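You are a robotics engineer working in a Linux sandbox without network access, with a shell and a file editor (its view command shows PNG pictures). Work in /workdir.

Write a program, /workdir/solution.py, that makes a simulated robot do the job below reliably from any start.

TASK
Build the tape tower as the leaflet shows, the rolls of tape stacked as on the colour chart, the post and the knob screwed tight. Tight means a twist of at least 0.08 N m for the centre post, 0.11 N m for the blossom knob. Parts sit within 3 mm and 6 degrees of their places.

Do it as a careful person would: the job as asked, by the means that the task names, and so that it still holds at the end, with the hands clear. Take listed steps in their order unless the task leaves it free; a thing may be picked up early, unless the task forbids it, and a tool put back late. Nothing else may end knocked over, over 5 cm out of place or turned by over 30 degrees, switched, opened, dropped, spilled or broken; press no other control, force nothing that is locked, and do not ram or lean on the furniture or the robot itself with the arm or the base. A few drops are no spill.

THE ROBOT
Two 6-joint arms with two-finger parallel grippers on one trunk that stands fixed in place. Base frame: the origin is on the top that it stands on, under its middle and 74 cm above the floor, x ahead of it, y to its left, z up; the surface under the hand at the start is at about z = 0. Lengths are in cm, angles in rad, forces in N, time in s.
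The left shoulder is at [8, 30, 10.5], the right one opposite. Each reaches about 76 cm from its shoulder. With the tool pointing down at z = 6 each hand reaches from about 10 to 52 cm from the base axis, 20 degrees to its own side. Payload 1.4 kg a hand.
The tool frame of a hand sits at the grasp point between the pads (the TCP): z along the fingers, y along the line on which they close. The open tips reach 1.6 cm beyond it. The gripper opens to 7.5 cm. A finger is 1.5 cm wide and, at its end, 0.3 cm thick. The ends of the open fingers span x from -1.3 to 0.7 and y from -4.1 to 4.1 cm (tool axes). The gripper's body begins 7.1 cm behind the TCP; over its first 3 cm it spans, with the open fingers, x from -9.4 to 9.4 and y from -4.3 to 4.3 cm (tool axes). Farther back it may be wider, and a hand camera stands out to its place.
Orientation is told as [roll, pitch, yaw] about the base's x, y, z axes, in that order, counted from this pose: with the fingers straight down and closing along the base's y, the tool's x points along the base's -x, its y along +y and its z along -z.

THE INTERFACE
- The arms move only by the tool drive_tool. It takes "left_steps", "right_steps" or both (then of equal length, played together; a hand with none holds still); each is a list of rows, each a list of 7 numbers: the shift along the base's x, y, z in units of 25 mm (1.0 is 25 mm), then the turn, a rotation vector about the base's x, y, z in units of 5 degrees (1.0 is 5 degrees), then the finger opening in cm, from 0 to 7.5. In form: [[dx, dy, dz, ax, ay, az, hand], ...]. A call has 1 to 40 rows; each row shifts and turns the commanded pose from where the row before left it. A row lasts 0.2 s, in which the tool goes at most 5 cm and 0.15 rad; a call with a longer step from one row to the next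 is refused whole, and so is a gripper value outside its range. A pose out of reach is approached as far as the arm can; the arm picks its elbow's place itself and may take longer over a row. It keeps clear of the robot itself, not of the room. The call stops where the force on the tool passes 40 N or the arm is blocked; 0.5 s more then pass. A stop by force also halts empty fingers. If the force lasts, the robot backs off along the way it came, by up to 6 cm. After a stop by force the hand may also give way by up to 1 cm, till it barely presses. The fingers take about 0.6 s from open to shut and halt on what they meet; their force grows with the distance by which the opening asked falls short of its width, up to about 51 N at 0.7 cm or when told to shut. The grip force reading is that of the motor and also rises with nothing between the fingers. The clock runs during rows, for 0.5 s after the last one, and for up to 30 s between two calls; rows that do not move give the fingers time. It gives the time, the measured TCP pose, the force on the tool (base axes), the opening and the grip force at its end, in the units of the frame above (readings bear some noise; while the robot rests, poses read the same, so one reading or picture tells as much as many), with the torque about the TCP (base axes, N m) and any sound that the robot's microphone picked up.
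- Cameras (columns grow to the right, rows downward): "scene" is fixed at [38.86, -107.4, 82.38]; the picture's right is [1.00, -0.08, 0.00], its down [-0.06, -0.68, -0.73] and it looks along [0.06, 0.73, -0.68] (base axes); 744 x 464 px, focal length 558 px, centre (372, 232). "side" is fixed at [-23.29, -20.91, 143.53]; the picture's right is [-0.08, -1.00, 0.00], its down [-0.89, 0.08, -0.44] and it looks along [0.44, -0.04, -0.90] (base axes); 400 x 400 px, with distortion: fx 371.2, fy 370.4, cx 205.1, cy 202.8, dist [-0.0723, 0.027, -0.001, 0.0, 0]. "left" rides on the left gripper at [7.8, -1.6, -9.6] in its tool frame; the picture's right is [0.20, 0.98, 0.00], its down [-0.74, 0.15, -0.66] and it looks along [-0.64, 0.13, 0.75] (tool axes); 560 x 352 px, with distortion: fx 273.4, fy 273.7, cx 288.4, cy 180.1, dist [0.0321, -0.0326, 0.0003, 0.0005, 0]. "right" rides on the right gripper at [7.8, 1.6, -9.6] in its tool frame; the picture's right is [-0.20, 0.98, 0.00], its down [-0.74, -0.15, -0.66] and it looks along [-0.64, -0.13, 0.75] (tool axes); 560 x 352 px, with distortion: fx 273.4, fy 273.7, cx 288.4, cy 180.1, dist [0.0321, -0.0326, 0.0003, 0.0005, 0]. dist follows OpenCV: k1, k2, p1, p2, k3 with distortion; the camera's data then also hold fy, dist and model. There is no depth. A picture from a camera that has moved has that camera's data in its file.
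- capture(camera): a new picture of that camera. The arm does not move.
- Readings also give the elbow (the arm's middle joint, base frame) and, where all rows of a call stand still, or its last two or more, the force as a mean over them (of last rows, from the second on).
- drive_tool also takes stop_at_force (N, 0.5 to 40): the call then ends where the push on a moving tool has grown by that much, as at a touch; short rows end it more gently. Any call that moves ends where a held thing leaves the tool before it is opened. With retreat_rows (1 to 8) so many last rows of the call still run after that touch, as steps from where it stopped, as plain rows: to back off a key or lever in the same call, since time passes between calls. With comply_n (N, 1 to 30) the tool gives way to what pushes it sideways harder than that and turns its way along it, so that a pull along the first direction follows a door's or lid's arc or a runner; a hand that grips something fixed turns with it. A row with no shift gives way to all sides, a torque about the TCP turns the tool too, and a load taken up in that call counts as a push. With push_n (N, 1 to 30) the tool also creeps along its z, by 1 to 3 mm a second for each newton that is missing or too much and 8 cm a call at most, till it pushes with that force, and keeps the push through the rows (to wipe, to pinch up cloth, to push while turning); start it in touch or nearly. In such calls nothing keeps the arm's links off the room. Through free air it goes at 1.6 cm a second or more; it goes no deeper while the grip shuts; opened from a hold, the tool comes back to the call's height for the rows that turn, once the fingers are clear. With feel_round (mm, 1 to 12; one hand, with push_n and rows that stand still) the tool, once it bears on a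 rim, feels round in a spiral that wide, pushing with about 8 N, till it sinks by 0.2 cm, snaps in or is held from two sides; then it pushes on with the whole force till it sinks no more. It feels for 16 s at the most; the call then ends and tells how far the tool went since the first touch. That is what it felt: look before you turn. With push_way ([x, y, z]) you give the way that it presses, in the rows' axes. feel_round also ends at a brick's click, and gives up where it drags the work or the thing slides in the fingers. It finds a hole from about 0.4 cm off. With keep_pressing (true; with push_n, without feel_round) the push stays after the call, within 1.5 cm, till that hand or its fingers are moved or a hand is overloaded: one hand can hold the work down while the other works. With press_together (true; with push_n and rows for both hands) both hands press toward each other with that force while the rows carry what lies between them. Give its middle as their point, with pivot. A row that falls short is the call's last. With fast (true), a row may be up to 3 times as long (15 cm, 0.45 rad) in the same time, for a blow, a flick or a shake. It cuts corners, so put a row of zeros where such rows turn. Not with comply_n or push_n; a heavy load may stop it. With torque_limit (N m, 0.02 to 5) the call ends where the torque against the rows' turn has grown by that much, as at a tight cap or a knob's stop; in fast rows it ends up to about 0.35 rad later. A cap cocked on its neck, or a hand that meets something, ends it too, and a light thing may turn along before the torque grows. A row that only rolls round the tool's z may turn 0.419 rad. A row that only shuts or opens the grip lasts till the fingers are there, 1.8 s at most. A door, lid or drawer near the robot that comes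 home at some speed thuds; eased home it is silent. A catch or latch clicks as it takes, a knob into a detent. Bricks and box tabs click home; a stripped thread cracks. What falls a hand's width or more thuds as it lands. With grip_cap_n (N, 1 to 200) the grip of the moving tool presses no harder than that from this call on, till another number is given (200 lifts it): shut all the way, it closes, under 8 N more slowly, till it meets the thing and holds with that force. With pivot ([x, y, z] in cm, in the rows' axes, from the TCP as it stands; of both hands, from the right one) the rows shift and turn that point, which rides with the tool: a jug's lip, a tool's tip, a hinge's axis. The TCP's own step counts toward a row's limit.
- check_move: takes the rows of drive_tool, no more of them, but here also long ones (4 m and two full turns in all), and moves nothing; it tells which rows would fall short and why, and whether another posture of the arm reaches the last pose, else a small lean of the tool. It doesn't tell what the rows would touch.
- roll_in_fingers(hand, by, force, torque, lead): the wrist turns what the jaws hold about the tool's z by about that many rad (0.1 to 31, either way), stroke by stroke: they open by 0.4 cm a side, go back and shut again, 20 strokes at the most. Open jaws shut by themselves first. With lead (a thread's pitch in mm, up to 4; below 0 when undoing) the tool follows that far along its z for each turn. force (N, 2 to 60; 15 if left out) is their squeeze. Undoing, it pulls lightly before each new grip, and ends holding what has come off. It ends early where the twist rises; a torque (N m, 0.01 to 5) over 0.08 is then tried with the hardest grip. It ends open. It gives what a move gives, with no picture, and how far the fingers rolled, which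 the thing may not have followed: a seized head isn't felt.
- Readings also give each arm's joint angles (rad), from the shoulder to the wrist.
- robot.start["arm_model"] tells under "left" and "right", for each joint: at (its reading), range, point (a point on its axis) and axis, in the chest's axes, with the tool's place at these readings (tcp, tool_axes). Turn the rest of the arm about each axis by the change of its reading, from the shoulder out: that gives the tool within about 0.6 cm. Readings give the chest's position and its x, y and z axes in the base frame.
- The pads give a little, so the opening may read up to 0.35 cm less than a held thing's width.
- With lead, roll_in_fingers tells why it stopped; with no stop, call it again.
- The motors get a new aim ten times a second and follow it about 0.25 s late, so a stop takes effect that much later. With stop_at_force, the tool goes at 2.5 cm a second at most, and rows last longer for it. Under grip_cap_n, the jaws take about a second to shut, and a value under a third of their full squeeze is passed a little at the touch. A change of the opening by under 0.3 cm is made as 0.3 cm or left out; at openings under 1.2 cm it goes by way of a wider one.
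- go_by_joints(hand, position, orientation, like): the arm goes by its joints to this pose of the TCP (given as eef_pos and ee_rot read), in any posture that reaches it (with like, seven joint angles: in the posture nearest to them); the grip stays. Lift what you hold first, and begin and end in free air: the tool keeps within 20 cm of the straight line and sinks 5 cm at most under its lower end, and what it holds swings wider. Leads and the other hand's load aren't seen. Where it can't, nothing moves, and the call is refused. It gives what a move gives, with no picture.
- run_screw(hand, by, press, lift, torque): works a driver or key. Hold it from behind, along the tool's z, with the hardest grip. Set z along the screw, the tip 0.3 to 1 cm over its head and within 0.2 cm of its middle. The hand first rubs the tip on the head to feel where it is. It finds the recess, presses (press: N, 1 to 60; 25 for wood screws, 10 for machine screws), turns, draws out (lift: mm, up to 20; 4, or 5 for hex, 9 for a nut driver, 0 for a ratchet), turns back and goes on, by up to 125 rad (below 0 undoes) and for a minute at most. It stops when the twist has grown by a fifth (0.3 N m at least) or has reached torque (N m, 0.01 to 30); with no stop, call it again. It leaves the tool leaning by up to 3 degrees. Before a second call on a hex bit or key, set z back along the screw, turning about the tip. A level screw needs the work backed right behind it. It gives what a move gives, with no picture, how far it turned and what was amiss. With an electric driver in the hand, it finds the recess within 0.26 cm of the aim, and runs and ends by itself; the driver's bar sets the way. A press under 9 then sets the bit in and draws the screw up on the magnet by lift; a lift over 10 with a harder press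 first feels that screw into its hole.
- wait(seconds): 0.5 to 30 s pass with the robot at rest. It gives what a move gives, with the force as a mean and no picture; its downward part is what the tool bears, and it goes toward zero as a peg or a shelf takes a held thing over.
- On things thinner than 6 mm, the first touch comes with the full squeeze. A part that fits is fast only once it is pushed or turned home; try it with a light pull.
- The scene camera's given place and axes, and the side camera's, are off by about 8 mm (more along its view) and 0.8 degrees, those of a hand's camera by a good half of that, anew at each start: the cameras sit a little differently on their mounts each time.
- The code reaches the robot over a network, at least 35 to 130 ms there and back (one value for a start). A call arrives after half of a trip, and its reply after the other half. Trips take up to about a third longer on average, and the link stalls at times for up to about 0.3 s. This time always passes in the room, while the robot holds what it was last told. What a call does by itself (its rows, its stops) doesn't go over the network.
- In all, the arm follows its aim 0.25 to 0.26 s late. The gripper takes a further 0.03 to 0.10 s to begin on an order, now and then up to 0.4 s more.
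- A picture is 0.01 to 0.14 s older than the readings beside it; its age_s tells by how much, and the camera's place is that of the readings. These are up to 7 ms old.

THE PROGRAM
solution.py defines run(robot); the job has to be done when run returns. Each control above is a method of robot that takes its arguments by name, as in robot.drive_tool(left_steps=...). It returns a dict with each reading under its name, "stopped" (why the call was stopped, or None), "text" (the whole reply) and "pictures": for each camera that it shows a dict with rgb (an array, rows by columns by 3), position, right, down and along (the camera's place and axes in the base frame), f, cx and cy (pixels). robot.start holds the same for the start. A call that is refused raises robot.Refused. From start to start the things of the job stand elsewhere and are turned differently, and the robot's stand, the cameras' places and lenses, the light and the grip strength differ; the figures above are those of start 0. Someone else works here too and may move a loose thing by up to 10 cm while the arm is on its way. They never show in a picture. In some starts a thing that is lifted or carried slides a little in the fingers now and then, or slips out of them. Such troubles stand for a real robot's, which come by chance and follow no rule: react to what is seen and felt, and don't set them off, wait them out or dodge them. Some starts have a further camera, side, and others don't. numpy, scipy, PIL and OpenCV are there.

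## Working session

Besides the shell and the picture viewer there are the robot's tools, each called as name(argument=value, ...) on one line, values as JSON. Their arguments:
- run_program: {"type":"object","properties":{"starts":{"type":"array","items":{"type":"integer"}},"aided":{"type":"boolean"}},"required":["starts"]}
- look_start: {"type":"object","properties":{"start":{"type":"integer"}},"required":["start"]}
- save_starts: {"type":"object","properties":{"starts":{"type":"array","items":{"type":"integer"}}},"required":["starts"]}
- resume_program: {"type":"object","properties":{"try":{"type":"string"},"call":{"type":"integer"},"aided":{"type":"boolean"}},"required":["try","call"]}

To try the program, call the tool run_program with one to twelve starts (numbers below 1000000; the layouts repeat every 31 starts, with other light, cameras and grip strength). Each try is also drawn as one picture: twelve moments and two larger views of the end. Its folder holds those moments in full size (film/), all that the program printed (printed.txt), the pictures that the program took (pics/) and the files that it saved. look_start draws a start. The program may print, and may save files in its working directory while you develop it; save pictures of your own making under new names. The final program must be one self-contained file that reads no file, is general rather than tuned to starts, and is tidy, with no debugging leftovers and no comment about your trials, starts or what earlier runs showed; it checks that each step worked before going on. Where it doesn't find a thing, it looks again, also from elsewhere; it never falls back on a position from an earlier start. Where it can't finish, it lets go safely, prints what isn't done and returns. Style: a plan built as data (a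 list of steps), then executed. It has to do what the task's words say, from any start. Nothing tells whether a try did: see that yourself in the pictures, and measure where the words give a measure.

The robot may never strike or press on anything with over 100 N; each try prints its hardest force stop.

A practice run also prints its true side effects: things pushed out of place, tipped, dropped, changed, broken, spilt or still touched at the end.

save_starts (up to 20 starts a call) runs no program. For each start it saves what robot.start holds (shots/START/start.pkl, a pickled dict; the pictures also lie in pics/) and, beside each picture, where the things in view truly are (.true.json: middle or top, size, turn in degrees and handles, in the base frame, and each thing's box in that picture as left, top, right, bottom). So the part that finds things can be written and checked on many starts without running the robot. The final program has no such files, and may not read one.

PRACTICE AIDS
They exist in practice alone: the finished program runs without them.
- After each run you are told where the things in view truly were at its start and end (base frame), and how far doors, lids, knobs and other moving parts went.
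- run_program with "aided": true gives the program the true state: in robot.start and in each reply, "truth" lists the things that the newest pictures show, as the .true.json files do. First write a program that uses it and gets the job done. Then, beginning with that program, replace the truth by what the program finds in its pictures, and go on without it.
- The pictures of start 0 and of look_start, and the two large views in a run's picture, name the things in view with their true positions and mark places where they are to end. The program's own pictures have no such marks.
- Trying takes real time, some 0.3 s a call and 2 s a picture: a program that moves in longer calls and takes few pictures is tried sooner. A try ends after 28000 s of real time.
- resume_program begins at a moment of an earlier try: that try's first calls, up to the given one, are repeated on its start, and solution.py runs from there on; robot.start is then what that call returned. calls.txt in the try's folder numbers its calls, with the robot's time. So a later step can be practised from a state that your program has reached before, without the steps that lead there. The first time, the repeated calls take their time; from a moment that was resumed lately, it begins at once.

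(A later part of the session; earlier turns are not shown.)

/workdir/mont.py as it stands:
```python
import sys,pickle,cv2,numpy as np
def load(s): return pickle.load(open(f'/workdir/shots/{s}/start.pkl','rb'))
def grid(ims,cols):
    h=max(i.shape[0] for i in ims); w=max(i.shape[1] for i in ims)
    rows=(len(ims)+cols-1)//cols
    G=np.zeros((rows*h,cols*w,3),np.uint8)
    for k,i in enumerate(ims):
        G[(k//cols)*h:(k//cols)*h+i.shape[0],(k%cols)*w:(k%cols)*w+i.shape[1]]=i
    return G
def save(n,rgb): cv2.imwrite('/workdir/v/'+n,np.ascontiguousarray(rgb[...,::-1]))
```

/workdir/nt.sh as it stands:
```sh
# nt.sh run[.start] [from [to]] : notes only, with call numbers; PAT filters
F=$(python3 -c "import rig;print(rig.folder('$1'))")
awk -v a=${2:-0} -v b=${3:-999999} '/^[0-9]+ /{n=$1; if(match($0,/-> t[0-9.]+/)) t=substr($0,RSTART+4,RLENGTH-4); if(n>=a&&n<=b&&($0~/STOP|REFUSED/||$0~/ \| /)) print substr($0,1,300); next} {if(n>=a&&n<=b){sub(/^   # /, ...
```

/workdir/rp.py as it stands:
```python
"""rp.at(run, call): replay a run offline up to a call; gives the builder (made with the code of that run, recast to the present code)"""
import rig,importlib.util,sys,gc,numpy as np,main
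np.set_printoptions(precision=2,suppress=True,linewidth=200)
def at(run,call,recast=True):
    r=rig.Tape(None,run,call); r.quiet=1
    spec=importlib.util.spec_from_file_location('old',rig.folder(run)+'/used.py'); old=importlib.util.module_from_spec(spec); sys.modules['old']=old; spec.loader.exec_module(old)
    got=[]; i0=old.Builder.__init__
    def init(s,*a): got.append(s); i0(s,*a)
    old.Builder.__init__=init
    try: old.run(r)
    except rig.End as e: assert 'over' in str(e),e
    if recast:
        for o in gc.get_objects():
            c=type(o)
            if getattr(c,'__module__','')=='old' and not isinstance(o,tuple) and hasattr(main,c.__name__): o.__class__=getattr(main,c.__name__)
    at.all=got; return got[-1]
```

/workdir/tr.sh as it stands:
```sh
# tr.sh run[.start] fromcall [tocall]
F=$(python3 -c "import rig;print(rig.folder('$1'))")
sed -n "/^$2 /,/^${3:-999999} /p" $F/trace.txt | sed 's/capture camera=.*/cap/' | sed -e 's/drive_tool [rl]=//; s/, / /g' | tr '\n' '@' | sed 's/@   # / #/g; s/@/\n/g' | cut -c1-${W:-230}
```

resume_program(try="043_start40", call=266)

```text
start 40: the program ran to its end; ended at 415 s after 20 calls; force stops 0; side effects: none; picture: runs/044_start40/film.png
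truly, at the start (base frame, cm): wooden spindle middle [37.0, 34.9, 3.8], turned 93.0 degrees; wooden spindle middle [59.3, 14.7, 3.8], turned -105.0 degrees; wooden spindle middle [82.6, 37.1, 3.8], turned -7.0 degrees; red tape roll middle [57.6, 59.0, 0.8], turned -37.0 degrees; orange tape roll middle [19.5, 6.2, 0.8], turned 124.0 degrees; yellow tape roll middle [75.7, 38.4, 0.8], turned -40.0 degrees; white tape roll middle [2.7, 17.4, 0.8], turned 111.0 degrees; blue tape roll middle [48.7, 10.1, 0.8], turned -4.0 degrees; teal tape roll middle [51.6, 34.9, 0.8], turned -48.0 degrees; green tape roll middle [14.1, 13.8, 0.8], turned 69.0 degrees; grey tape roll middle [42.0, 45.0, 0.8], turned 64.0 degrees; black tape roll middle [55.0, 26.2, 0.8], turned 41.0 degrees; brown tape roll middle [24.8, 33.6, 0.8], turned -131.0 degrees; purple tape roll middle [24.1, 17.4, 0.8], turned 161.0 degrees; pink tape roll middle [44.6, 2.2, 0.8], turned -145.0 degrees; pink top plate middle [32.1, -2.6, 1.0], turned 48.0 degrees
truly, at the end (base frame, cm): wooden spindle middle [46.3, 23.2, 5.8], turned 72.0 degrees; wooden spindle middle [40.4, 17.3, 5.8], turned -80.0 degrees; wooden spindle middle [83.8, 36.8, 3.8], turned -27.0 degrees; red tape roll middle [57.6, 59.0, 0.8], turned -37.0 degrees; orange tape roll middle [19.5, 6.2, 0.8], turned 124.0 degrees; yellow tape roll middle [75.7, 38.4, 0.8], turned -40.0 degrees; white tape roll middle [2.7, 17.4, 0.8], turned 111.0 degrees; blue tape roll middle [48.7, 10.1, 0.8], turned -4.0 degrees; teal tape roll middle [51.6, 34.9, 0.8], turned -48.0 degrees; green tape roll middle [14.1, 13.8, 0.8], turned 69.0 degrees; grey tape roll middle [42.0, 45.0, 0.8], turned 64.0 degrees; black tape roll middle [55.0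, 26.2, 0.8], turned 41.0 degrees; brown tape roll middle [24.8, 33.6, 0.8], turned -131.0 degrees; purple tape roll middle [24.1, 17.4, 0.8], turned 161.0 degrees; pink tape roll middle [44.6, 2.2, 0.8], turned -145.0 degrees; pink top plate middle [32.1, -2.6, 1.0], turned 48.0 degrees
Trouble while trying to fetch: the fingers closed to 0.0 cm
```

```bash
cd /workdir && ls && wc -l src/* && cat resume.json && cat hook.py && cat build.sh
```

```text
__pycache__
build.sh
cal13.pkl
cv
dev.py
e13.pkl
ed.py
exp1.py
exp2.py
exp3.py
exp4.py
exp5.py
exp6.py
exp7.py
exp8.py
exp9.py
fallback1.py
final.py
hook.py
hook_old.py
kin.py
kn
lay.py
main.py
mont.py
nt.sh
ov.py
pics
pics.py
prof.py
resume.json
rig.py
rp.py
runs
shots
sol_exp1.py
solution.py
src
start0
stub.py
sv
sv.py
t1.py
t10.py
t11.py
t12.py
t13.py
t14.py
t15.py
t16.py
t17.py
t18.py
t19.py
t2.py
t20.py
t21.py
t22.py
t23.py
t24.py
t25.py
t26.py
t27.py
t28.py
t29.py
t3.py
t30.py
t31.py
t32.py
t33.py
t34.py
t35.py
t36.py
t37.py
t38.py
t39.py
t4.py
t40.py
t41.py
t42.py
t43.py
t44.py
t45.py
t46.py
t47.py
t48.py
t49.py
t5.py
t50.py
t51.py
t52.py
t53.py
t54.py
t55.py
t56.py
t57.py
t58.py
t59.py
t6.py
t60.py
t61.py
t7.py
t8.py
t9.py
top.py
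tr.sh
v
vis0.py
xa.py
xb.py
xc.py
xd.py
xe.py
xk.py
xp.py
xq.py
xr.py
xs.py
xt.py
xu.py
zoom.py
   264 src/p1_base.py
   521 src/p2_vision.py
   200 src/p3_arm.py
   169 src/p4_room.py
   253 src/p5_bench.py
   117 src/p6_look.py
   203 src/p7_plan.py
   483 src/p8_build.py
    75 src/p9_job.py
  2285 total
["43.40",266]
import main
from main import *
def hook(b,plan,r):
    main.PEEK=lambda s:(s.eye.look(),r.note('PEEK',s.arm.pose.at,s.arm.angles/DEG))
    seat=plan[0].seat; r.note('seat',seat)
    for _ in range(7):
        if not attempted(b.arm.robot,'fetch',b.fetch,seat): return []
        if b.load: break
    if b.load: b.set_aside(); b.eye.look(); b.fetch(seat)
    return []
cd /workdir; cat src/p*.py > main.py; grep -v '#DBG' main.py > final.py
```

```bash
cd /workdir && sh nt.sh 44.40 266 | cut -c1-220 | head -80
```

```text
266 fetch spindle [80.51 36.49 .] r 75 [21.22 70.82] 5.2 False
266 SWITCH
266 seat Seat(kind='spindle', peg=1, height=2.0, colour=None)
267 fetch spindle [80.51 36.49 .] r 75 [24.47 70.64] 6.48 False
269 hover True [-.12 .01 -.08]
272 near [-.14 .02 -.11] .36 37 [-.06 -.09 .02] .04 2
272 near2 [1.28 .22 -.04] .73 37
274 fetch spindle [80.39 36.5 -.08] r 75 [-20.46 67.05] 6.800000000000001 False
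276 hover True [-.03 .05 .]
279 near [-.44 .26 -.01] .54 37 [0 -.01 0] .35 12
279 near2 [.73 -.28 .] .66 23
282 PEEK [80.52 36.29 5.34] [3.95 78.43 8.5 17.22 4.82 41.31]
284 PEEK [80.57 36.24 5.54] [3.84 78.82 7.39 17.81 4.56 41.51]
286 TROUBLE fetch the fingers closed to .0 cm
```

```bash
cd /workdir && cat src/p7_plan.py
```

```text
# ---------------------------------------------------------- choosing a grip

# How a kind of part is gripped: at which height, how far beyond the TCP, its width
# there, with what force, and how far the fingers may lean when it is set in place.
Grip = namedtuple("Grip", "height depth width force lean")
GRIPS = {
    "post": Grip(5.2, 0.0, 1.9, 22, 26 * DEG),
    "spindle": Grip(5.3, 0.0, 2.6, 22, 31 * DEG),
    "roll": Grip(1.1, 0.9, 4.0, 14, 26 * DEG),
    "plate": Grip(1.4, 0.9, 2.9, 28, 36 * DEG),
    "knob": Grip(1.2, 0.9, 3.25, 22, 21 * DEG),
}
SCREWS, TALL = ("post", "knob"), ("post", "spindle")
# Leaning farther than this, the hand would have its camera on the table when a tall part stands there.
STEEPEST = 63 * DEG
# By how much the fingers open beyond a part: to take it, to take it in a tight place, and to let it go.
WIDE, NARROW, LOOSE = 2.6, 1.5, 1.1
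HOVER = 7.5
LEAST_GAP = 0.25

# Where a part is to be set down: its pose there, and the heights above that at
# which it may bump into something on the way, the highest first.
Goal = namedtuple("Goal", "pose ledges")
# How it gets there: its pose with the yaw chosen, and from how high it is let go.
Placing = namedtuple("Placing", "pose drop")


# An edge by which shut fingers can draw a part nearer: how far beyond its middle it is,
# how high, and the longest pull on it. A roll that is pulled by its bore tips easily.
Hook = namedtuple("Hook", "beyond height pull")
HOOKS = {
    "roll": (Hook(ROLL_RADIUS + 0.3, ROLL_HEIGHT, 20.0), Hook(-ROLL_BORE + 0.3, ROLL_HEIGHT, 4.0)),
    "plate": (Hook(HUB_RADIUS, HUB_TOP - 0.2, 20.0),),
    "knob": (Hook(KNOB_RADIUS, KNOB_HEIGHT - 0.2, 20.0),),
}


def hook_pose(part, hook, axes):
    """The tool with the underside of its shut fingers at a part's edge."""
    outward = heading(bearing(axes[:, 2]))
    under = np.cross(axes[:, 2], np.cross(outward, UP))
    edge = part.pose.at + hook.beyond * outward + hook.height * UP
    return Pose(edge + axes @ [0.3, 0, -0.45] - 0.35 * under, axes)


def grip_pose(part, yaw, tilt, roll=0.0, short=0.0):
    """The tool with its pads round a part, or so far short of that."""
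    grip, axes = GRIPS[part.kind], tool_axes(yaw, tilt, roll)
    return Pose(part.pose.place(UP * grip.height) - (grip.depth + short) * axes[:, 2], axes)


def facing(tool):
    """The yaw and the tilt of a tool whose fingers close along a level line."""
    yaw = bearing(tool.axes[:, 1]) - 90 * DEG
    return yaw, math.atan2(tool.axes[:, 2] @ heading(yaw), -tool.axes[2, 2])


def backed(tool, distance, climb=1.0):
    """The tool raised, and drawn back the more, the more it leans."""
    return tool.shifted(distance * (climb * UP - tool.axes[:, 2] * [1, 1, 0]))


class Grasp(namedtuple("Grasp", "tool opening climb", defaults=(1.0,))):
    """The tool's pose at a part, the fingers' opening, and how steep the way there is."""

    def backed(self, distance):
        return backed(self.tool, distance, self.climb)

    def shifted(self, shift):
        return self._replace(tool=self.tool.shifted(shift))


def gap_cost(gap, wanted):
    return np.inf if gap < LEAST_GAP else 2 * max(0.0, 1 - gap / wanted) ** 2


class Planner:
    """Chooses how to hold a part so that it can be both taken and set down."""

    def __init__(self, bench):
        self.bench, self.linkage = bench, bench.eye.arm.linkage
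        self.failures = []

    def shunning(self, tool):
        """What it costs to bring the tool to much the same pose as has failed before."""
        count = sum(apart(tool.at, failed.at) < 3 and length(tool.to(failed)[1]) < 22 * DEG for failed in self.failures)
        return 3 * count if count < 4 else np.inf

    def strain(self, tool):
        """How awkward a pose of the tool is; infinite if it is out of reach."""
        angles = self.linkage.solve(tool)
        if angles is None:
            return np.inf
        spare = np.minimum(angles - self.linkage.limits[:, 0], self.linkage.limits[:, 1] - angles).min()
        return (0.25 * angles[5] ** 2 + 0.3 * angles[4] ** 2 + ((facing(tool)[1] - 10 * DEG) / (30 * DEG)) ** 2 / 2
                + max(0, 1 - angles[2] / (35 * DEG)) ** 2 + max(0, 1 - spare / (12 * DEG)) ** 2)

    def crowding(self, part, grasp):
        """What it costs to bring the open fingers down round a part; infinite if they would hit something."""
        way = [grasp.backed(distance) for distance in (0, 2.5, 1.2, 5, HOVER)]
        for leeway in (0.0, 1.5) if apart(part.pose.at, self.linkage.foot) < 20 else (0.0,):
            space = self.bench.space(part, opening=grasp.opening, floor=part.pose.at[2], leeway=leeway)
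            if space.gap(way[:2]) > LEAST_GAP:
                return gap_cost(space.gap(way, floor=False, exact=False), 1.4) + 1.5 * leeway
        return np.inf

    def grasps(self, part, goal):
        """The ways to take a part, to a goal if one is given, the best first."""
        radial, width, placings = bearing(part.pose.at - self.linkage.foot), GRIPS[part.kind].width, {}

        def surcharge(grasp):
            cost, hold = self.crowding(part, grasp), grasp.tool.inverse() @ part.pose
            if goal is None or cost == np.inf:
                return cost
            key = tuple((hold.axes if part.kind == "plate" else hold.axes[:, 2]).round(2).ravel())
            if key not in placings:
                placings[key] = self.placing(part, hold, goal)[1]
            return cost + placings[key]

        tools = [grip_pose(part, radial + spin * DEG, tilt * DEG) for spin in range(-120, 121, 15) for tilt in range(-55, 46, 5)]
        grasps = [(cost + extra, Grasp(tool, width + beyond)) for tool in tools for cost in [self.strain(tool) + self.shunning(tool)]
                  for beyond, extra in ((WIDE, 0), (NARROW, 1.2))]
        if goal is None and part.kind in TALL:
            grasps += self.pinches(part)
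        return (grasp for grasp, _ in ranked(grasps, surcharge))

    def pinches(self, part):
        """Grasps at full stretch for a tall part, with their costs. Rolling the hand lifts its camera off the table."""
        radial = bearing(part.pose.at - self.linkage.foot)
        for spin, tilt, roll, short in itertools.product((-8, 0, 8), range(50, 81, 3), range(-48, 49, 8), (0.2, 0.6, 1.0)):
            tool = grip_pose(part, radial + spin * DEG, tilt * DEG, roll * DEG, short)
            yield (self.strain(tool) + self.shunning(tool) + 5 + abs(roll) / 15 + 3 * short ** 2,
                   Grasp(tool, GRIPS[part.kind].width + WIDE + abs(roll) / 25, 0.4))

    def placing(self, part, hold, goal):
        return next(self.placings(part, hold, goal), (None, np.inf))

    def placings(self, part, hold, goal, slack=0.0):
        """The ways to set a held part down with their costs, the best first."""
        grip, tool = GRIPS[part.kind], hold.inverse()
        yaw, tilt = facing(tool)
        if goal.ledges and abs(tilt) > grip.lean + slack:
            return iter(())
        space = self.bench.space(part, opening=grip.width + LOOSE)
        top = max(goal.ledges, default=0.0) + 3
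        drops = np.arange(0, top - 2.9, 0.5) if part.kind == "roll" else [0.0]
        if part.kind == "plate" and goal.ledges:
            yaws = goal.pose.yaw + np.arange(3) * 120 * DEG
        else:
            yaws = bearing(goal.pose.at - self.linkage.foot) - yaw + np.arange(-120, 121, 15) * DEG

        def surcharge(placing):
            way = [placing.pose.shifted(UP * rise) @ tool for rise in np.linspace(placing.drop, top, 6)]
            if part.kind in SCREWS and goal.ledges:
                way += [placing.pose.turned(-UP * spin * DEG) @ tool for spin in (30, 60, 90)]
            return gap_cost(space.gap(way, floor=False), 0.8) + self.strain(way[5]) / 2

        leaning = Pose(axes=turn(tool.axes[:, 1] * max(0.0, tilt - STEEPEST)))
        poses = [upright(goal.pose.at, yaw) @ leaning for yaw in yaws]
        return ranked([(strain / 2 + 0.6 * drop, Placing(pose, drop))
                       for pose in poses for strain in [self.strain(pose @ tool)] for drop in drops], surcharge)

    def arc(self, seat):
        """Poses of the tool, 8 degrees apart, for the longest clockwise stroke on a screw."""
        part = Part(seat.kind, self.bench.tower.place(seat))
        space = self.bench.space(seat, opening=GRIPS[seat.kind].width + 1.6)
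        radial, arcs = bearing(part.pose.at - self.linkage.foot), []
        for tilt in np.arange(0, 26, 5) * DEG:
            tools = [grip_pose(part, radial + spin * DEG, tilt) for spin in range(104, -105, -8)]
            free = [self.strain(tool) < np.inf and space.gap([tool], floor=False) > 0.9 for tool in tools]
            arcs += [[tool for tool, _ in run] for ok, run in itertools.groupby(zip(tools, free), lambda pair: pair[1]) if ok]
        return min(arcs, key=lambda arc: 2 * np.mean([self.strain(tool) for tool in arc]) - len(arc), default=[])

    def hauls(self, part, hook):
        """The tool's poses for hooking a part, each with the shift that draws it nearer, the best first."""
        space, outward = self.bench.space(part, opening=0.0, floor=part.pose.at[2]), bearing(part.pose.at - self.linkage.foot)
        distance = np.clip(apart(part.pose.at, self.linkage.foot) - 59, 5, hook.pull)

        def surcharge(haul):
            tool, shift = haul
            way = [backed(tool, rise) for rise in (3, 6)] + [tool.shifted(shift * share) for share in np.linspace(0, 1, 6)]
            swept = np.array([part_balls(part.kind, part.pose.shifted(shift * share)) for share in np.linspace(0.2, 1, 8)])
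            return (gap_cost(space.gap(way, floor=False), 1.4) + gap_cost(space.gap(way), 0.5)
                    + min(3, gap_cost(column_gaps(swept, space.columns).min(), 1.5)))

        hauls = [(hook_pose(part, hook, tool_axes(yaw, tilt * DEG, roll * DEG)), -distance * heading(yaw))
                 for yaw in outward + np.arange(-45, 46, 15) * DEG for tilt in (*range(30, 66, 5), 67, 69) for roll in (-90, 90)]
        costs = [self.strain(tool) + self.shunning(tool) for tool, _ in hauls]
        return (haul for haul, _ in ranked(zip(costs, hauls), surcharge))

    def free_spot(self, part, hold):
        """A placing on a free patch of the table, from where the part is easy to take."""
        bench, radius = self.bench, KINDS[part.kind].radius
        spots = bench.cells[bench.beyond == 0]
        columns = [column for column in bench.columns() if column[3] < 15]
        room = np.minimum.reduce([np.min([np.linalg.norm(spots[:, :2] - c[:2], axis=1) - c[2] for c in columns], 0)]
                                 + [board_distances(spots, board) for board in bench.boards]) - radius
        costs = (np.maximum(1 - room / 6, 0) ** 2 * 6 + ((np.linalg.norm(spots - self.linkage.foot, axis=1) - 40) / 14) ** 2
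                 + np.linalg.norm(spots - part.pose.at, axis=1) / 50)
        placings = (self.placing(part, hold, Goal(Pose(spots[k]), ()))[0] for k in np.argsort(costs) if room[k] > 1.2)
        return next(filter(None, placings), None)
```

```bash
cd /workdir && cat src/p8_build.py
```

```text
# ---------------------------------------------------------------- building

# The heights at which the foot of a part may land on something on its way home.
LEDGES = {
    "post": (STUD_TOP,),
    "spindle": (PEG_TOP,),
    "roll": (BASE_TOP + PIN_TOP, BASE_TOP + SHOULDER),
    "plate": (BASE_TOP + ROD_TOP, BASE_TOP + PIN_TOP),
    "knob": (BASE_TOP + ROD_TOP,),
}
# How far above home a part may come to rest and still be in: screws wait on their threads.
STANDS_PROUD = {"post": 0.9, "spindle": 0.7, "roll": 0.6, "plate": 0.45, "knob": 0.7}
# Where round the likeliest place a hole is sought, along the hand's heading and across it.
SEARCH = 0.06 * np.array([(-1, 0), (-1, 0), (-3, 0), (1, 0), (-5, 0), (-1, 2), (-1, -2), (-3, -2), (-3, 2), (1, 2), (1, -2),
                          (3, 0), (-7, 0), (-5, 2), (-5, -2), (-1, 4), (-1, -4), (5, 0)])
BESIDE_HOLE = (0.0, 0.65)
# The twist to screw to, and the grip for that.
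TWISTS = {"post": (0.125, 35), "knob": (0.18, 30)}


class Builder(Scout):
    """Takes the parts, sets them in place and screws them tight."""

    def __init__(self, robot, side):
        super().__init__(robot, side)
        self.planner = Planner(self.bench)
        self.load, self.hold, self.purpose = None, None, None
        self.doubted = None

    # Steps of the plan.

    def make_room(self, _seat=None):
        """Move away the parts that the tower, once it is higher, would shut in at the arm's foot."""
        self.purpose = None
        for _ in range(8):
            shut_in = [part for part in self.bench.parts if part.kind != "post" and apart(part.pose.at, self.foot) < 11.5
                       and apart(part.pose.at, self.bench.tower.pose.at) < 22]
            if self.load:
                self.set_aside()
            elif not any(self.go_for(part) for part in shut_in):
                return

    def install(self, seat):
        """Bring a part to its seat, by way of a new grip where that is needed, and see that it sits there."""
        tower = self.bench.tower
        if seat == self.doubted and not (seat in tower.filled or self.load or self.bench.part_for(seat)):
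            tower.filled.append(seat)
        for _ in range(24):
            if seat in tower.filled:
                if any(self.shows(seat, view) for view in self.tower_views(seat)):
                    return
                tower.filled.remove(seat)
                self.doubted = seat
                self.bench.unsee(tower.pose.at, 25)
                note("DOUBT")  #DBG
            if self.load is None:
                self.fetch(seat)
                continue
            placing = self.purpose == seat and self.choose_placing(self.goal(seat))
            if placing:
                self.insert(seat, placing)
            else:
                self.set_aside()
        raise Trouble("the part doesn't get there")

    def tighten(self, seat):
        """Turn a screw, stroke by stroke, till its twist is well over what is asked."""
        arm, tower, grip = self.arm, self.bench.tower, GRIPS[seat.kind]
        wanted, force = TWISTS[seat.kind]
        twists = []
        for stroke in range(24):
            arc = self.planner.arc(seat)
            if len(arc) < 6:
                raise Trouble("no room to turn the screw")
            arc = [tower.pose.inverse() @ tool for tool in arc]
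            self.swing_back([tower.pose @ tool for tool in arc], grip.width + 1.6)
            before = tower.pose
            self.sight()
            arc = [before.shifted(tower.pose.at - before.at) @ tool for tool in arc]
            arm.settle(arc[0], 0.12)
            if abs(arm.grip(0, grip_cap_n=force) - grip.width) > 0.5:
                raise Trouble("the screw is not between the fingers")
            done, rows, tight = 1, 2, False
            while done < len(arc) and not tight:
                arm.drive([arm.order(tool) for tool in arc[done:done + rows]])
                twists.append(arm.read("torque")[2])
                beyond_friction = np.array(twists[-3:]) - np.clip(np.median(twists), 0.03, 0.08)
                done, rows = done + rows, 1 if beyond_friction[-1] > 0.05 else 2
                tight = len(twists) > 2 and max(beyond_friction.mean(), beyond_friction[-1] - 0.08) > wanted
            note("twists", stroke, np.array(twists[-9:]))  #DBG
            arm.grip(grip.width + 1.6)
            if tight:
                self.rise(3)
                return self.sight()
        raise Trouble("the screw doesn't come tight")

    def withdraw(self, _seat=None):
        """Take the hand clear of the tower."""
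        self.rise(3)
        outward = bearing(self.bench.tower.pose.at - self.foot)
        space = self.bench.space(floor=ROD_TOP)
        poses = [Pose(self.foot + 20 * heading(outward + swing * DEG) + 20 * UP, tool_axes(outward + swing * DEG, 10 * DEG))
                 for swing in (0, -20, 20, -40, 40)]
        self.go(max(poses, key=lambda pose: min(space.gap([pose]), 5)), self.bench.space())

    # Taking a part.

    def goal(self, seat):
        return Goal(self.bench.tower.place(seat), [height - seat.height for height in LEDGES[seat.kind]])

    def find(self, seat):
        """The part for a seat. If none is known, it is sought ever farther round where one was last missed."""
        bench = self.bench
        for spread in np.geomspace(11, 80, 24):
            if bench.part_for(seat):
                return bench.part_for(seat)
            self.peer(bench.unseen(bench.tower.pose.at if bench.last_loss is None else bench.last_loss, spread))
        bench.unsee(bench.tower.pose.at, 100)
        raise Trouble("the part is nowhere to be seen")

    def fetch(self, seat):
        """Take the part for a seat, or else do what brings that nearer."""
        part, self.purpose = self.find(seat), seat
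        if self.go_for(part, self.goal(seat)) or self.go_for(part) or self.haul(part):
            return
        self.planner.failures.clear()
        self.purpose = None
        others = sorted(self.bench.parts, key=lambda other: apart(other.pose.at, part.pose.at))[1:]
        if not any(self.go_for(other) or self.haul(other) for other in others if apart(other.pose.at, part.pose.at) < 14):
            self.bench.parts.remove(part)
            raise Trouble("the part can't be reached")

    def go_for(self, part, goal=None):
        """Look at a part from above, and take it if it is as expected; tells whether there was a way to try."""
        arm, grasps = self.arm, itertools.islice(self.planner.grasps(part, goal), 40)
        grasp = next((grasp for grasp in grasps if self.can_come_at(grasp, HOVER)), None)
        if grasp is None:
            return False
        note("fetch", self.purpose and self.purpose.colour or part.kind, part.pose.at, "r %.0f" % apart(part.pose.at, self.foot), np.array(facing(grasp.tool)) / DEG, grasp.opening, goal is not None)  #DBG
        expected = part.pose.at
        high = self.hover(part, grasp, HOVER)
        grasp = grasp.shifted(part.pose.at - expected)
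        if high and (self.purpose is None or self.bench.part_for(self.purpose) is part):
            self.planner.failures.append(grasp.tool)
            if self.planner.crowding(part, grasp) < np.inf and arm.can_pass(straight(arm.aim, arm.order(grasp.tool), 2)):
                self.take(part, grasp, high)
        return True

    def can_come_at(self, grasp, distance):
        self.arm.opening = grasp.opening
        return self.can_go(self.space(), [grasp.backed(distance * share) for share in (1, 0.5, 0)])

    def hover(self, part, grasp, distance):
        """Look at a part from a distance before a grasp; gives the picture if the part is still about there."""
        expected, self.arm.opening = part.pose, grasp.opening
        self.go(grasp.backed(distance), self.space())
        view = self.eye.look()
        self.bench.update(view)
        note("hover", part.view is view, part.pose.at - expected.at)  #DBG
        if part.view is not view:
            self.planner.failures.append(grasp.tool)
            part.doubts += 1
            if part.doubts >= 4:
                self.bench.forget(part)
        return view if part.view is view and apart(part.pose.at, expected.at) < 2 else None

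    def take(self, part, grasp, high):
        arm, grip = self.arm, GRIPS[part.kind]
        arm.glide(grasp.backed(2.5))
        pose = self.close_look(part, high)
        if pose is None:
            return arm.glide(grasp.backed(HOVER))
        grasp = grasp.shifted(pose.at - part.pose.at)
        arm.glide(grasp.backed(0.4), 1.2)
        arm.settle(grasp.tool, 0.2)
        PEEK(self)  #DBG
        width = arm.grip(0, grip_cap_n=grip.force)
        PEEK(self)  #DBG
        if abs(width - grip.width) > 0.45:
            arm.grip(grasp.opening)
            arm.glide(grasp.backed(HOVER))
            raise Trouble("the fingers closed to %.1f cm" % width)
        hold = arm.pose.inverse() @ pose
        if abs(hold.axes[1, 2]) > 0.1:
            across = np.cross([0, 1, 0], hold.axes[:, 2])
            hold = hold.turned(across / length(across) * math.asin(hold.axes[1, 2]), hold.place(UP * grip.height))
        self.load, self.hold = part, hold.shifted([0, -hold.place(UP * grip.height)[1], 0])
        note("hold", hold.place(UP * grip.height))  #DBG
        self.bench.parts.remove(part)
        self.planner.failures.clear()
        arm.glide(backed(arm.pose, 4), 1.5)
        PEEK(self)  #DBG

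    def close_look(self, part, high):
        """A part's pose by a picture from right before it and one from farther off; None if it doesn't show well."""
        low, outline, posts = self.eye.look(), outline_of(part.kind, part.tone), self.bench.columns(part)
        found = fit([high, low], part.pose, outline, freedom(1, 0.3, yaw=0.2 if KINDS[part.kind].period else 0), posts)
        check = fit([low], found.pose, outline, freedom(0.5, 0.1), posts, (3, 2))
        note("near", found.pose.at - part.pose.at, "%.2f %d" % found[1:], check.pose.at - found.pose.at, "%.2f %d" % check[1:])  #DBG
        if check.share < 0.4:
            check = fit([low], part.pose, outline, freedom(1, 0.5, yaw=0.2 if KINDS[part.kind].period else 0), posts, (20, 12, 6, 3, 2))
            note("near2", check.pose.at - part.pose.at, "%.2f %d" % check[1:])  #DBG
        return check.pose if check.share >= 0.4 and apart(check.pose.at, part.pose.at) < 1.2 else None

    def haul(self, part):
        """Draw a far part nearer with the tips of the shut fingers; tells whether there was a way to try."""
        arm, expected = self.arm, part.pose.at
        hooks = HOOKS.get(part.kind, ()) if apart(expected, self.foot) > 50 else ()
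        hauls = (haul for hook in hooks for haul in itertools.islice(self.planner.hauls(part, hook), 25))
        tool, shift = next((haul for haul in hauls if self.can_come_at(Grasp(haul[0], 0.0), 6)), (None, None))
        if tool is None:
            return False
        note("haul", part.kind, part.pose.at, shift, tool.axes[:, 2], tool.at - part.pose.at)  #DBG
        shown = self.hover(part, Grasp(tool, 0.0), 6)
        tool = tool.shifted(part.pose.at - expected)
        if shown and self.planner.strain(tool) < np.inf:
            arm.glide(backed(tool, 1.0))
            arm.settle(tool, 0.3)
            for pose in straight(tool, tool.shifted(shift), 1.0):
                arm.nudge(pose)
                note("drag", arm.pose.at - pose.at, arm.read("force"))  #DBG
            arm.glide(backed(arm.pose, 5))
            self.bench.forget(part)
            self.bench.last_loss = part.pose.at + shift
        return True

    # Setting it down.

    def space(self):
        """What the hand has to keep clear of, with its load if it has one."""
        if self.load is None:
            return self.bench.space(opening=self.arm.opening)
        return self.bench.space(opening=GRIPS[self.load.kind].width, load=part_balls(self.load.kind, self.hold))

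    def choose_placing(self, goal):
        """The best way to set the load down, if possible one that the robot allows all the way; None if there is none."""
        def allowed(placing):
            return self.can_go(self.space(), [placing.pose.shifted(UP * rise) @ self.hold.inverse()
                                              for rise in (goal.ledges[0] + 3, placing.drop - 0.3)])

        found = [placing for placing, _ in itertools.islice(self.planner.placings(self.load, self.hold, goal, 4 * DEG), 8)]
        return next(itertools.chain(filter(allowed, found), found), None)

    def carry(self, pose):
        """Take the load through free air till it is at a pose."""
        self.go(pose @ self.hold.inverse(), self.space())

    def load_columns(self, tool):
        return part_columns(self.load.kind, tool @ self.hold) if self.load else []

    def overlooks(self, axes=None, seat=None):
        """Pictures of the tower from up to three places beside it, where the hand and its load hide little of it.

        If possible the tool has these axes, and this seat shows.
        """
        tower, lens, space = self.bench.tower, self.eye.latest, self.space()
        outward = bearing(tower.pose.at - self.foot)

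        def shown(tool):
            camera = tool @ self.eye.mount()
            points = tower.pose.place(tower.outline(tower.pose.inverse().place(camera.at)).points)
            count = (lens.sees(points, camera) & ~hidden(camera.at, points, self.load_columns(tool))).sum()
            if seat:
                points = part_balls(seat.kind, tower.place(seat))[:, :3]
                count *= 0.05 + (lens.sees(points, camera) & ~hidden(camera.at, points, tower.columns(seat))).mean()
            return count * (2 if tool.axes is axes else 1)

        turns = [tool_axes(outward + spin * DEG, tilt * DEG) for spin in (-25, 0, 25) for tilt in (10, 22)] + [axes]
        tools = [Pose(tower.pose.at + turn_z(outward) @ [-back, side, height], each) for each in turns if each is not None
                 for back, side, height in itertools.product((2, 6, 10), (-13, -8, 8, 13), (16, 20))]
        visited = []
        for tool in sorted((tool for tool in tools if space.gap([tool]) > 2), key=shown, reverse=True):
            if len(visited) < 3 and all(apart(tool.at, at) > 8 for at in visited) and self.can_go(space, [tool]):
                visited.append(tool.at)
                self.go(tool, space)
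                view = self.eye.look()
                if tower.track(view, self.load_columns(self.eye.tool(view)), steady=False):
                    note("overlook", tower.pose.at, "%.1f" % (tower.pose.yaw / DEG), "%.2f %d" % tower.last)  #DBG
                    yield view

    def overlook(self, axes=None):
        view = next(self.overlooks(axes), None)
        if view is None:
            raise Trouble("the tower is nowhere to be seen")
        return view

    def tower_views(self, seat):
        """Pictures in which the tower shows: first from where the hand is, then from places that face a seat."""
        view = self.eye.look()
        if self.bench.tower.track(view, (), steady=False):
            yield view
        yield from self.overlooks(seat=seat)

    def sight(self, height=None):
        """See where the tower is, unless the plate hides it, and how the load sits; height is that of its foot, if known."""
        view, tower = self.eye.look(), self.bench.tower
        before = tower.pose  #DBG
        shown = tower.track(view, self.load_columns(self.eye.tool(view)), steady=self.load is not None)
        if not shown and not (self.load and self.load.kind == "plate"):
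            raise Trouble("the tower doesn't show")
        note("tower", tower.pose.at - before.at, "%.1f" % ((tower.pose.yaw - before.yaw) / DEG), "z %.2f" % tower.pose.at[2], "%.2f %d" % tower.last)  #DBG
        if self.load:
            self.see_load(view, height)
        return view

    def see_load(self, view, height=None):
        """Fit the load to a picture: where it was, or else slid down the pads. height is that of its foot, if known."""
        tool, kind = self.eye.tool(view), self.load.kind
        pose, yaw, outline = tool @ self.hold, facing(tool)[0], outline_of(kind, self.load.tone)
        if height is not None:
            pose = Pose([*pose.at[:2], height], pose.axes)
        spin, lean = 0.1 * bool(KINDS[kind].period), 0.002 if kind == "knob" else 0.02
        found = fit([view], pose, outline, [0.25, 0.12, 0.03, lean, lean, spin], (), (8, 5, 2.5, 2), yaw=yaw)
        fits = [found]  #DBG
        if found.share < 0.5 or apart(found.pose.at, pose.at) > 0.17:
            spread = [0.25, 0.12, 0.8 if height is None else 0.03, lean, 3 * lean, 2 * spin]
            starts = [pose.shifted(-down * UP).turned(spin * sense * UP) for sense in ((-2, 0, 2) if spin else (0,))
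                      for down in ((0, 0.4, 0.8, 1.3) if height is None else (0,))]
            slid = max((fit([view], pose, outline, spread, (), (12, 8, 5, 2.5, 2), start, yaw) for start in starts),
                       key=lambda each: each.share)
            fits.append(slid)  #DBG
            found = slid if slid.share > max(found.share + 0.1, 0.42) else found
        note("inhand", *(f"{(turn_z(-yaw) @ d[0]).round(2)} {(turn_z(-yaw) @ d[1] / DEG).round(1)} {f.share:.2f} {f.count}" for f in fits for d in [(tool @ self.hold).to(f.pose)]))  #DBG
        self.hold = tool.inverse() @ (found.pose if found.share > 0.3 else pose)

    def lower(self, target, ledges, depth):
        """Lower the load onto a pose, till it bears on something or is at a depth; tells how high it is then.

        The arm is soft: what the load bears on shows in how far the tool lags behind its aim.
        """
        arm, lag, height = self.arm, 0.0, (self.arm.pose @ self.hold).at[2] - target.at[2]
        for _ in range(60):
            if height <= depth + 0.1:
                break
            near = min(abs(height - ledge - 0.2) for ledge in (*ledges, 0.0)) < 0.9
            step, before = 0.3 if near else 0.7, height - arm.aim.at[2]
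            if lag < 0.75:
                arm.nudge(target.shifted(UP * (height - step)) @ self.hold.inverse())
            else:
                arm.drive([arm.aim.shifted(-0.3 * UP)])
            height = (arm.pose @ self.hold).at[2] - target.at[2]
            lag += height - arm.aim.at[2] - before
            note("low", (arm.pose @ self.hold).at - target.at, "%.2f" % lag)  #DBG
            if arm.halted:
                break
            if lag > (1.15 if near else 1.6):
                arm.drive([arm.aim.shifted(UP * (lag - 0.8))])
                break
        return height

    def wiggle(self):
        """Move the load round in a small circle and twist it to and fro, to free it where it binds."""
        arm, axis = self.arm, (self.arm.aim @ self.hold).at
        ways = [*circle(8), *circle(8), np.zeros(3)]
        arm.drive([arm.aim.turned(UP * way[1] * 4 * DEG, axis).shifted(0.25 * way) for way in ways])

    def insert(self, seat, placing):
        """Set the load on its seat, looking and trying again where it lands on a ledge, and let it go.

        A tall part that has slid in the fingers, or binds, is set aside for a new grip.
        """
        arm, tower, kind = self.arm, self.bench.tower, seat.kind
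        ledges, local = self.goal(seat).ledges, tower.pose.inverse() @ placing.pose
        depth, home = placing.drop + 0.1 if kind == "roll" else -0.4, placing.drop + STANDS_PROUD[kind]

        def line_up(shift):
            arm.glide((tower.pose @ local).shifted(UP * (ledges[0] + 0.9)) @ self.hold.inverse(), 1.2)
            self.sight()
            return (tower.pose @ local).shifted(turn_z(facing(arm.pose)[0]) @ [*shift, 0])

        if kind == "plate":
            self.see_load(self.overlook((placing.pose @ self.hold.inverse()).axes))
        self.carry((tower.pose @ local).shifted(UP * (ledges[0] + 3)))
        self.sight()
        if kind == "knob":
            self.feel_height(line_up(BESIDE_HOLE), ledges[0])
        for shift in SEARCH:
            target = line_up(shift)
            if kind in TALL and abs(self.hold.inverse().at[2] - GRIPS[kind].height) > 0.6:
                return self.set_aside()
            rest = self.lower(target, ledges, depth)
            note("REST", seat.colour or kind, "%.2f" % rest, shift)  #DBG
            for _ in range(2):
                if home < rest < ledges[0] - 0.25:
                    self.wiggle()
                    rest = self.lower(target, ledges, depth)
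                    note("REST", "+", "%.2f" % rest)  #DBG
            if rest <= home or kind == "roll" and rest < ledges[-1] - ROLL_HEIGHT - 0.5:
                return self.release(seat, ledges[0] + 3 - rest)
            self.sight(next((target.at[2] + ledge for ledge in ledges if -0.25 < rest - ledge < 1.6), None))
            self.rise(max(ledges[0] + 0.9 - rest, 0.5))
            if kind in TALL and rest < ledges[0] - 0.25:
                return self.set_aside()
        raise Trouble("the part doesn't go on")

    def feel_height(self, target, ledge):
        """Touch the load down on a ledge, which tells how far it stands out of the fingers."""
        rest = self.lower(target, [ledge], ledge - 0.7)
        note("FELT", "%.2f" % rest)  #DBG
        self.sight(target.at[2] + ledge)
        self.rise(0.9)

    def release(self, seat, rise):
        """Let the load go at its seat; a screw is first started on its thread."""
        arm, axis = self.arm, (self.arm.pose @ self.hold).at
        if seat.kind in SCREWS:
            arm.drive([arm.order(arm.pose.turned(-UP * spin * DEG, axis).shifted(-0.6 * UP)) for spin in range(8, 89, 8)])
        self.load = None
        self.bench.tower.filled.append(seat)
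        arm.grip(GRIPS[seat.kind].width + LOOSE)
        self.rise(rise)

    def shows(self, seat, view):
        """Whether a picture shows a part at a seat."""
        home, outline = self.bench.tower.place(seat), seat_outline(seat)
        if seat.kind == "knob":
            home = upright(home.at, knob_yaw(view, home.at + 0.35 * UP))
        spread = freedom(0.1 if seat.colour else 0.02, 0.5, 0.01, 0.1 * (seat.kind == "knob"))
        found = fit([view], home, outline, spread, self.bench.tower.columns(seat), (8, 5, 2.5, 2))
        note("CONFIRM", seat.colour or seat.kind, found.pose.at - home.at, "%.1f" % (found.pose.lean / DEG), "%.2f %d" % found[1:])  #DBG
        return found.share > 0.3 and found.count > 10 and abs(found.pose.at[2] - home.at[2]) < STANDS_PROUD[seat.kind]

    def set_aside(self):
        """Set the load down on a free patch of the table."""
        arm, part = self.arm, self.load
        placing = self.planner.free_spot(part, self.hold)
        if placing is None:
            raise Trouble("no free place on the table")
        note("aside", placing.pose.at)  #DBG
        self.carry(placing.pose.shifted(3 * UP))
        view = self.eye.look()
        self.see_load(view)
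        self.bench.load_columns = self.load_columns(arm.pose)
        self.bench.update(view)
        self.bench.load_columns = []
        if column_gaps(part_balls(part.kind, placing.pose)[None], self.bench.columns()).min() < 0.6:
            return
        arm.glide(placing.pose.shifted(1.2 * UP) @ self.hold.inverse(), 1.2)
        self.lower(placing.pose, (), -0.8)
        pose = arm.pose @ self.hold
        part.pose, part.weight, self.load = upright(pose.at * [1, 1, 0], pose.yaw), 0.0, None
        self.bench.parts.append(part)
        arm.grip(GRIPS[part.kind].width + WIDE)
        arm.glide(backed(arm.pose, 5))

    # Small moves.

    def rise(self, height):
        self.arm.glide(self.arm.pose.shifted(UP * height), 1.5)

    def swing_back(self, arc, opening):
        """Bring the open fingers round a screw, at the start of a stroke."""
        arm = self.arm
        nearest = int(np.argmin([length(arm.pose.to(tool)[1]) for tool in arc]))
        arm.opening = opening
        if apart(arm.pose.at, arc[nearest].at) > 1.0:
            self.go(arc[nearest].shifted(4.5 * UP), self.bench.space(opening=opening))
            self.sight()
        arm.glide(arc[nearest], 1.5)
        if nearest:
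            arm.follow([arm.order(tool) for tool in arc[nearest - 1::-1]])

    def give_up(self):
        """Set down what the hand holds, and take it clear."""
        for _ in range(4):
            if self.load:
                self.set_aside()
        self.withdraw()

    def recover(self):
        """After trouble: see whether the load is still there, and get the hand into free air."""
        arm = self.arm
        if self.load and abs(arm.read("width") - GRIPS[self.load.kind].width) > 0.6:
            self.load = None
            self.bench.unsee(arm.pose.at, 25)
        if self.load is None:
            arm.grip(min(arm.read("width") + 1.2, OPEN))
        if arm.pose.at[2] < 13:
            near_tower = apart(arm.pose.at, self.bench.tower.pose.at) < BASE_RADIUS
            arm.glide(arm.pose.shifted(UP * (14.5 - arm.pose.at[2])) if near_tower else backed(arm.pose, 4))
        self.overlook()
```

```bash
cd /workdir && cat t59.py; cat t41.py; sh tr.sh 44.40 279 290 | cut -c1-260
```

```text
# t59 run kind x y calls... : views with the outline at the true place (green) 
import rp,rig,sys,pickle; from main import *
from mont import save,grid
run,kind=sys.argv[1:3]; T=upright([float(sys.argv[3]),float(sys.argv[4]),0]); calls=list(map(int,sys.argv[5:]))
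B=rp.at(run,min(calls)-1); t=rig.read(rig.folder(run)+'/tape.pkl'); ims=[]; V=[]
print(B.arm.linkage.errors/Linkage.ERROR_SPREAD)
for n in calls:
    w=next(t[k][2] for k in range(n,0,-1) if 'time' in t[k][2] and t[k][0]=='drive_tool')
    v=B.eye.adopt(View(t[n][2]['pictures'][B.arm.side]),w[B.arm.side+'_width']); V.append(v); im=v.rgb.astype(np.uint8).copy()
    for p in v.project(T.place(KINDS[kind].outline(T.inverse().place(v.pose.at)).points)): cv2.circle(im,tuple(p.round().astype(int).tolist()),1,(0,255,0),-1)
    G=[g for g in first_guesses(v,kind) if apart(g.at,T.at)<9]
    print(n,'cam',v.pose.at,'ang',(v.angles/DEG).round(),'grain %.2f'%v.grain(T.at),[(g.at[:2],bool(sighting(v,kind,g)),round(v.bare(g.at+np.concatenate([circle(24)*(KINDS[kind].radius+o) for o in (1.4,2.2)])),2)) for g in G])
    cv2.putText(im,str(n),(4,14),0,.5,(255,0,0)); ims.append(im)
save(sys.argv[1]+'.png',grid(ims,3))
import rig,sys,numpy as np,cv2
from mont import save,grid
ims=[]
for a in sys.argv[2:]:
    run,n=a.split(':'); t=rig.read(rig.folder(run)+'/tape.pkl'); r=t[int(n)][2]; im=list(r['pictures'].values())[0]['rgb'].copy(); cv2.putText(im,a,(4,14),0,.5,(255,0,0)); ims.append(im)
save('a.png',grid(ims,int(sys.argv[1])))
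279 cap #near [-0.44  0.26 -0.01] 0.54 37 [-0.   -0.01 -0.  ] 0.35 12 #near2 [ 0.73 -0.28  0.  ] 0.66 23
280 n3 d[2.61 -0.39 -0.79] r[0.1 -2.0 0.0] w6.8 -> t405.5 [81.05 36.82 8.35] F[-8.1 1.0 0.6] T[0.02 -0.07 0.01] w6.79/0.1
281 n1 d[0.41 -0.09 -0.23] r[0.2 -0.7 0.1] w6.8 -> t406.5 [81.46 36.72 8.01] F[-7.1 -0.7 1.2] T[0.02 -0.11 0.0] w6.79/0.0
282 cap #PEEK [80.52 36.29  5.34] [ 3.95 78.43  8.5  17.22  4.82 41.31]
283 n3 d[0.0 0.0 0.0] r[0.0 0.0 0.0] w0.0 grip_cap_n=22 -> t411.1 [81.5 36.67 8.21] F[-1.4 0.0 -0.3] T[-0.02 -0.03 0.01] w0.0/39.2
284 cap #PEEK [80.57 36.24  5.54] [ 3.84 78.82  7.39 17.81  4.56 41.51]
285 n3 d[0.0 0.0 0.0] r[0.0 0.0 0.0] w6.8 -> t412.9 [81.44 36.69 8.09] F[-1.7 -0.3 0.4] T[0.03 -0.06 0.01] w6.77/0.2
286 n4 d[-6.93 0.46 2.99] r[-0.3 2.8 -0.1] w6.8 -> t414.5 [74.59 36.79 10.33] F[-2.6 0.1 -0.5] T[-0.01 -0.03 -0.03] w6.77/0.0 #TROUBLE fetch the fingers closed to 0.0 cm
```

```bash
cd /workdir && export OMP_NUM_THREADS=1 OPENBLAS_NUM_THREADS=1; python3 t41.py 2 44.40:276 44.40:279 44.40:282 44.40:284 && echo ok
```

```text
ok
```

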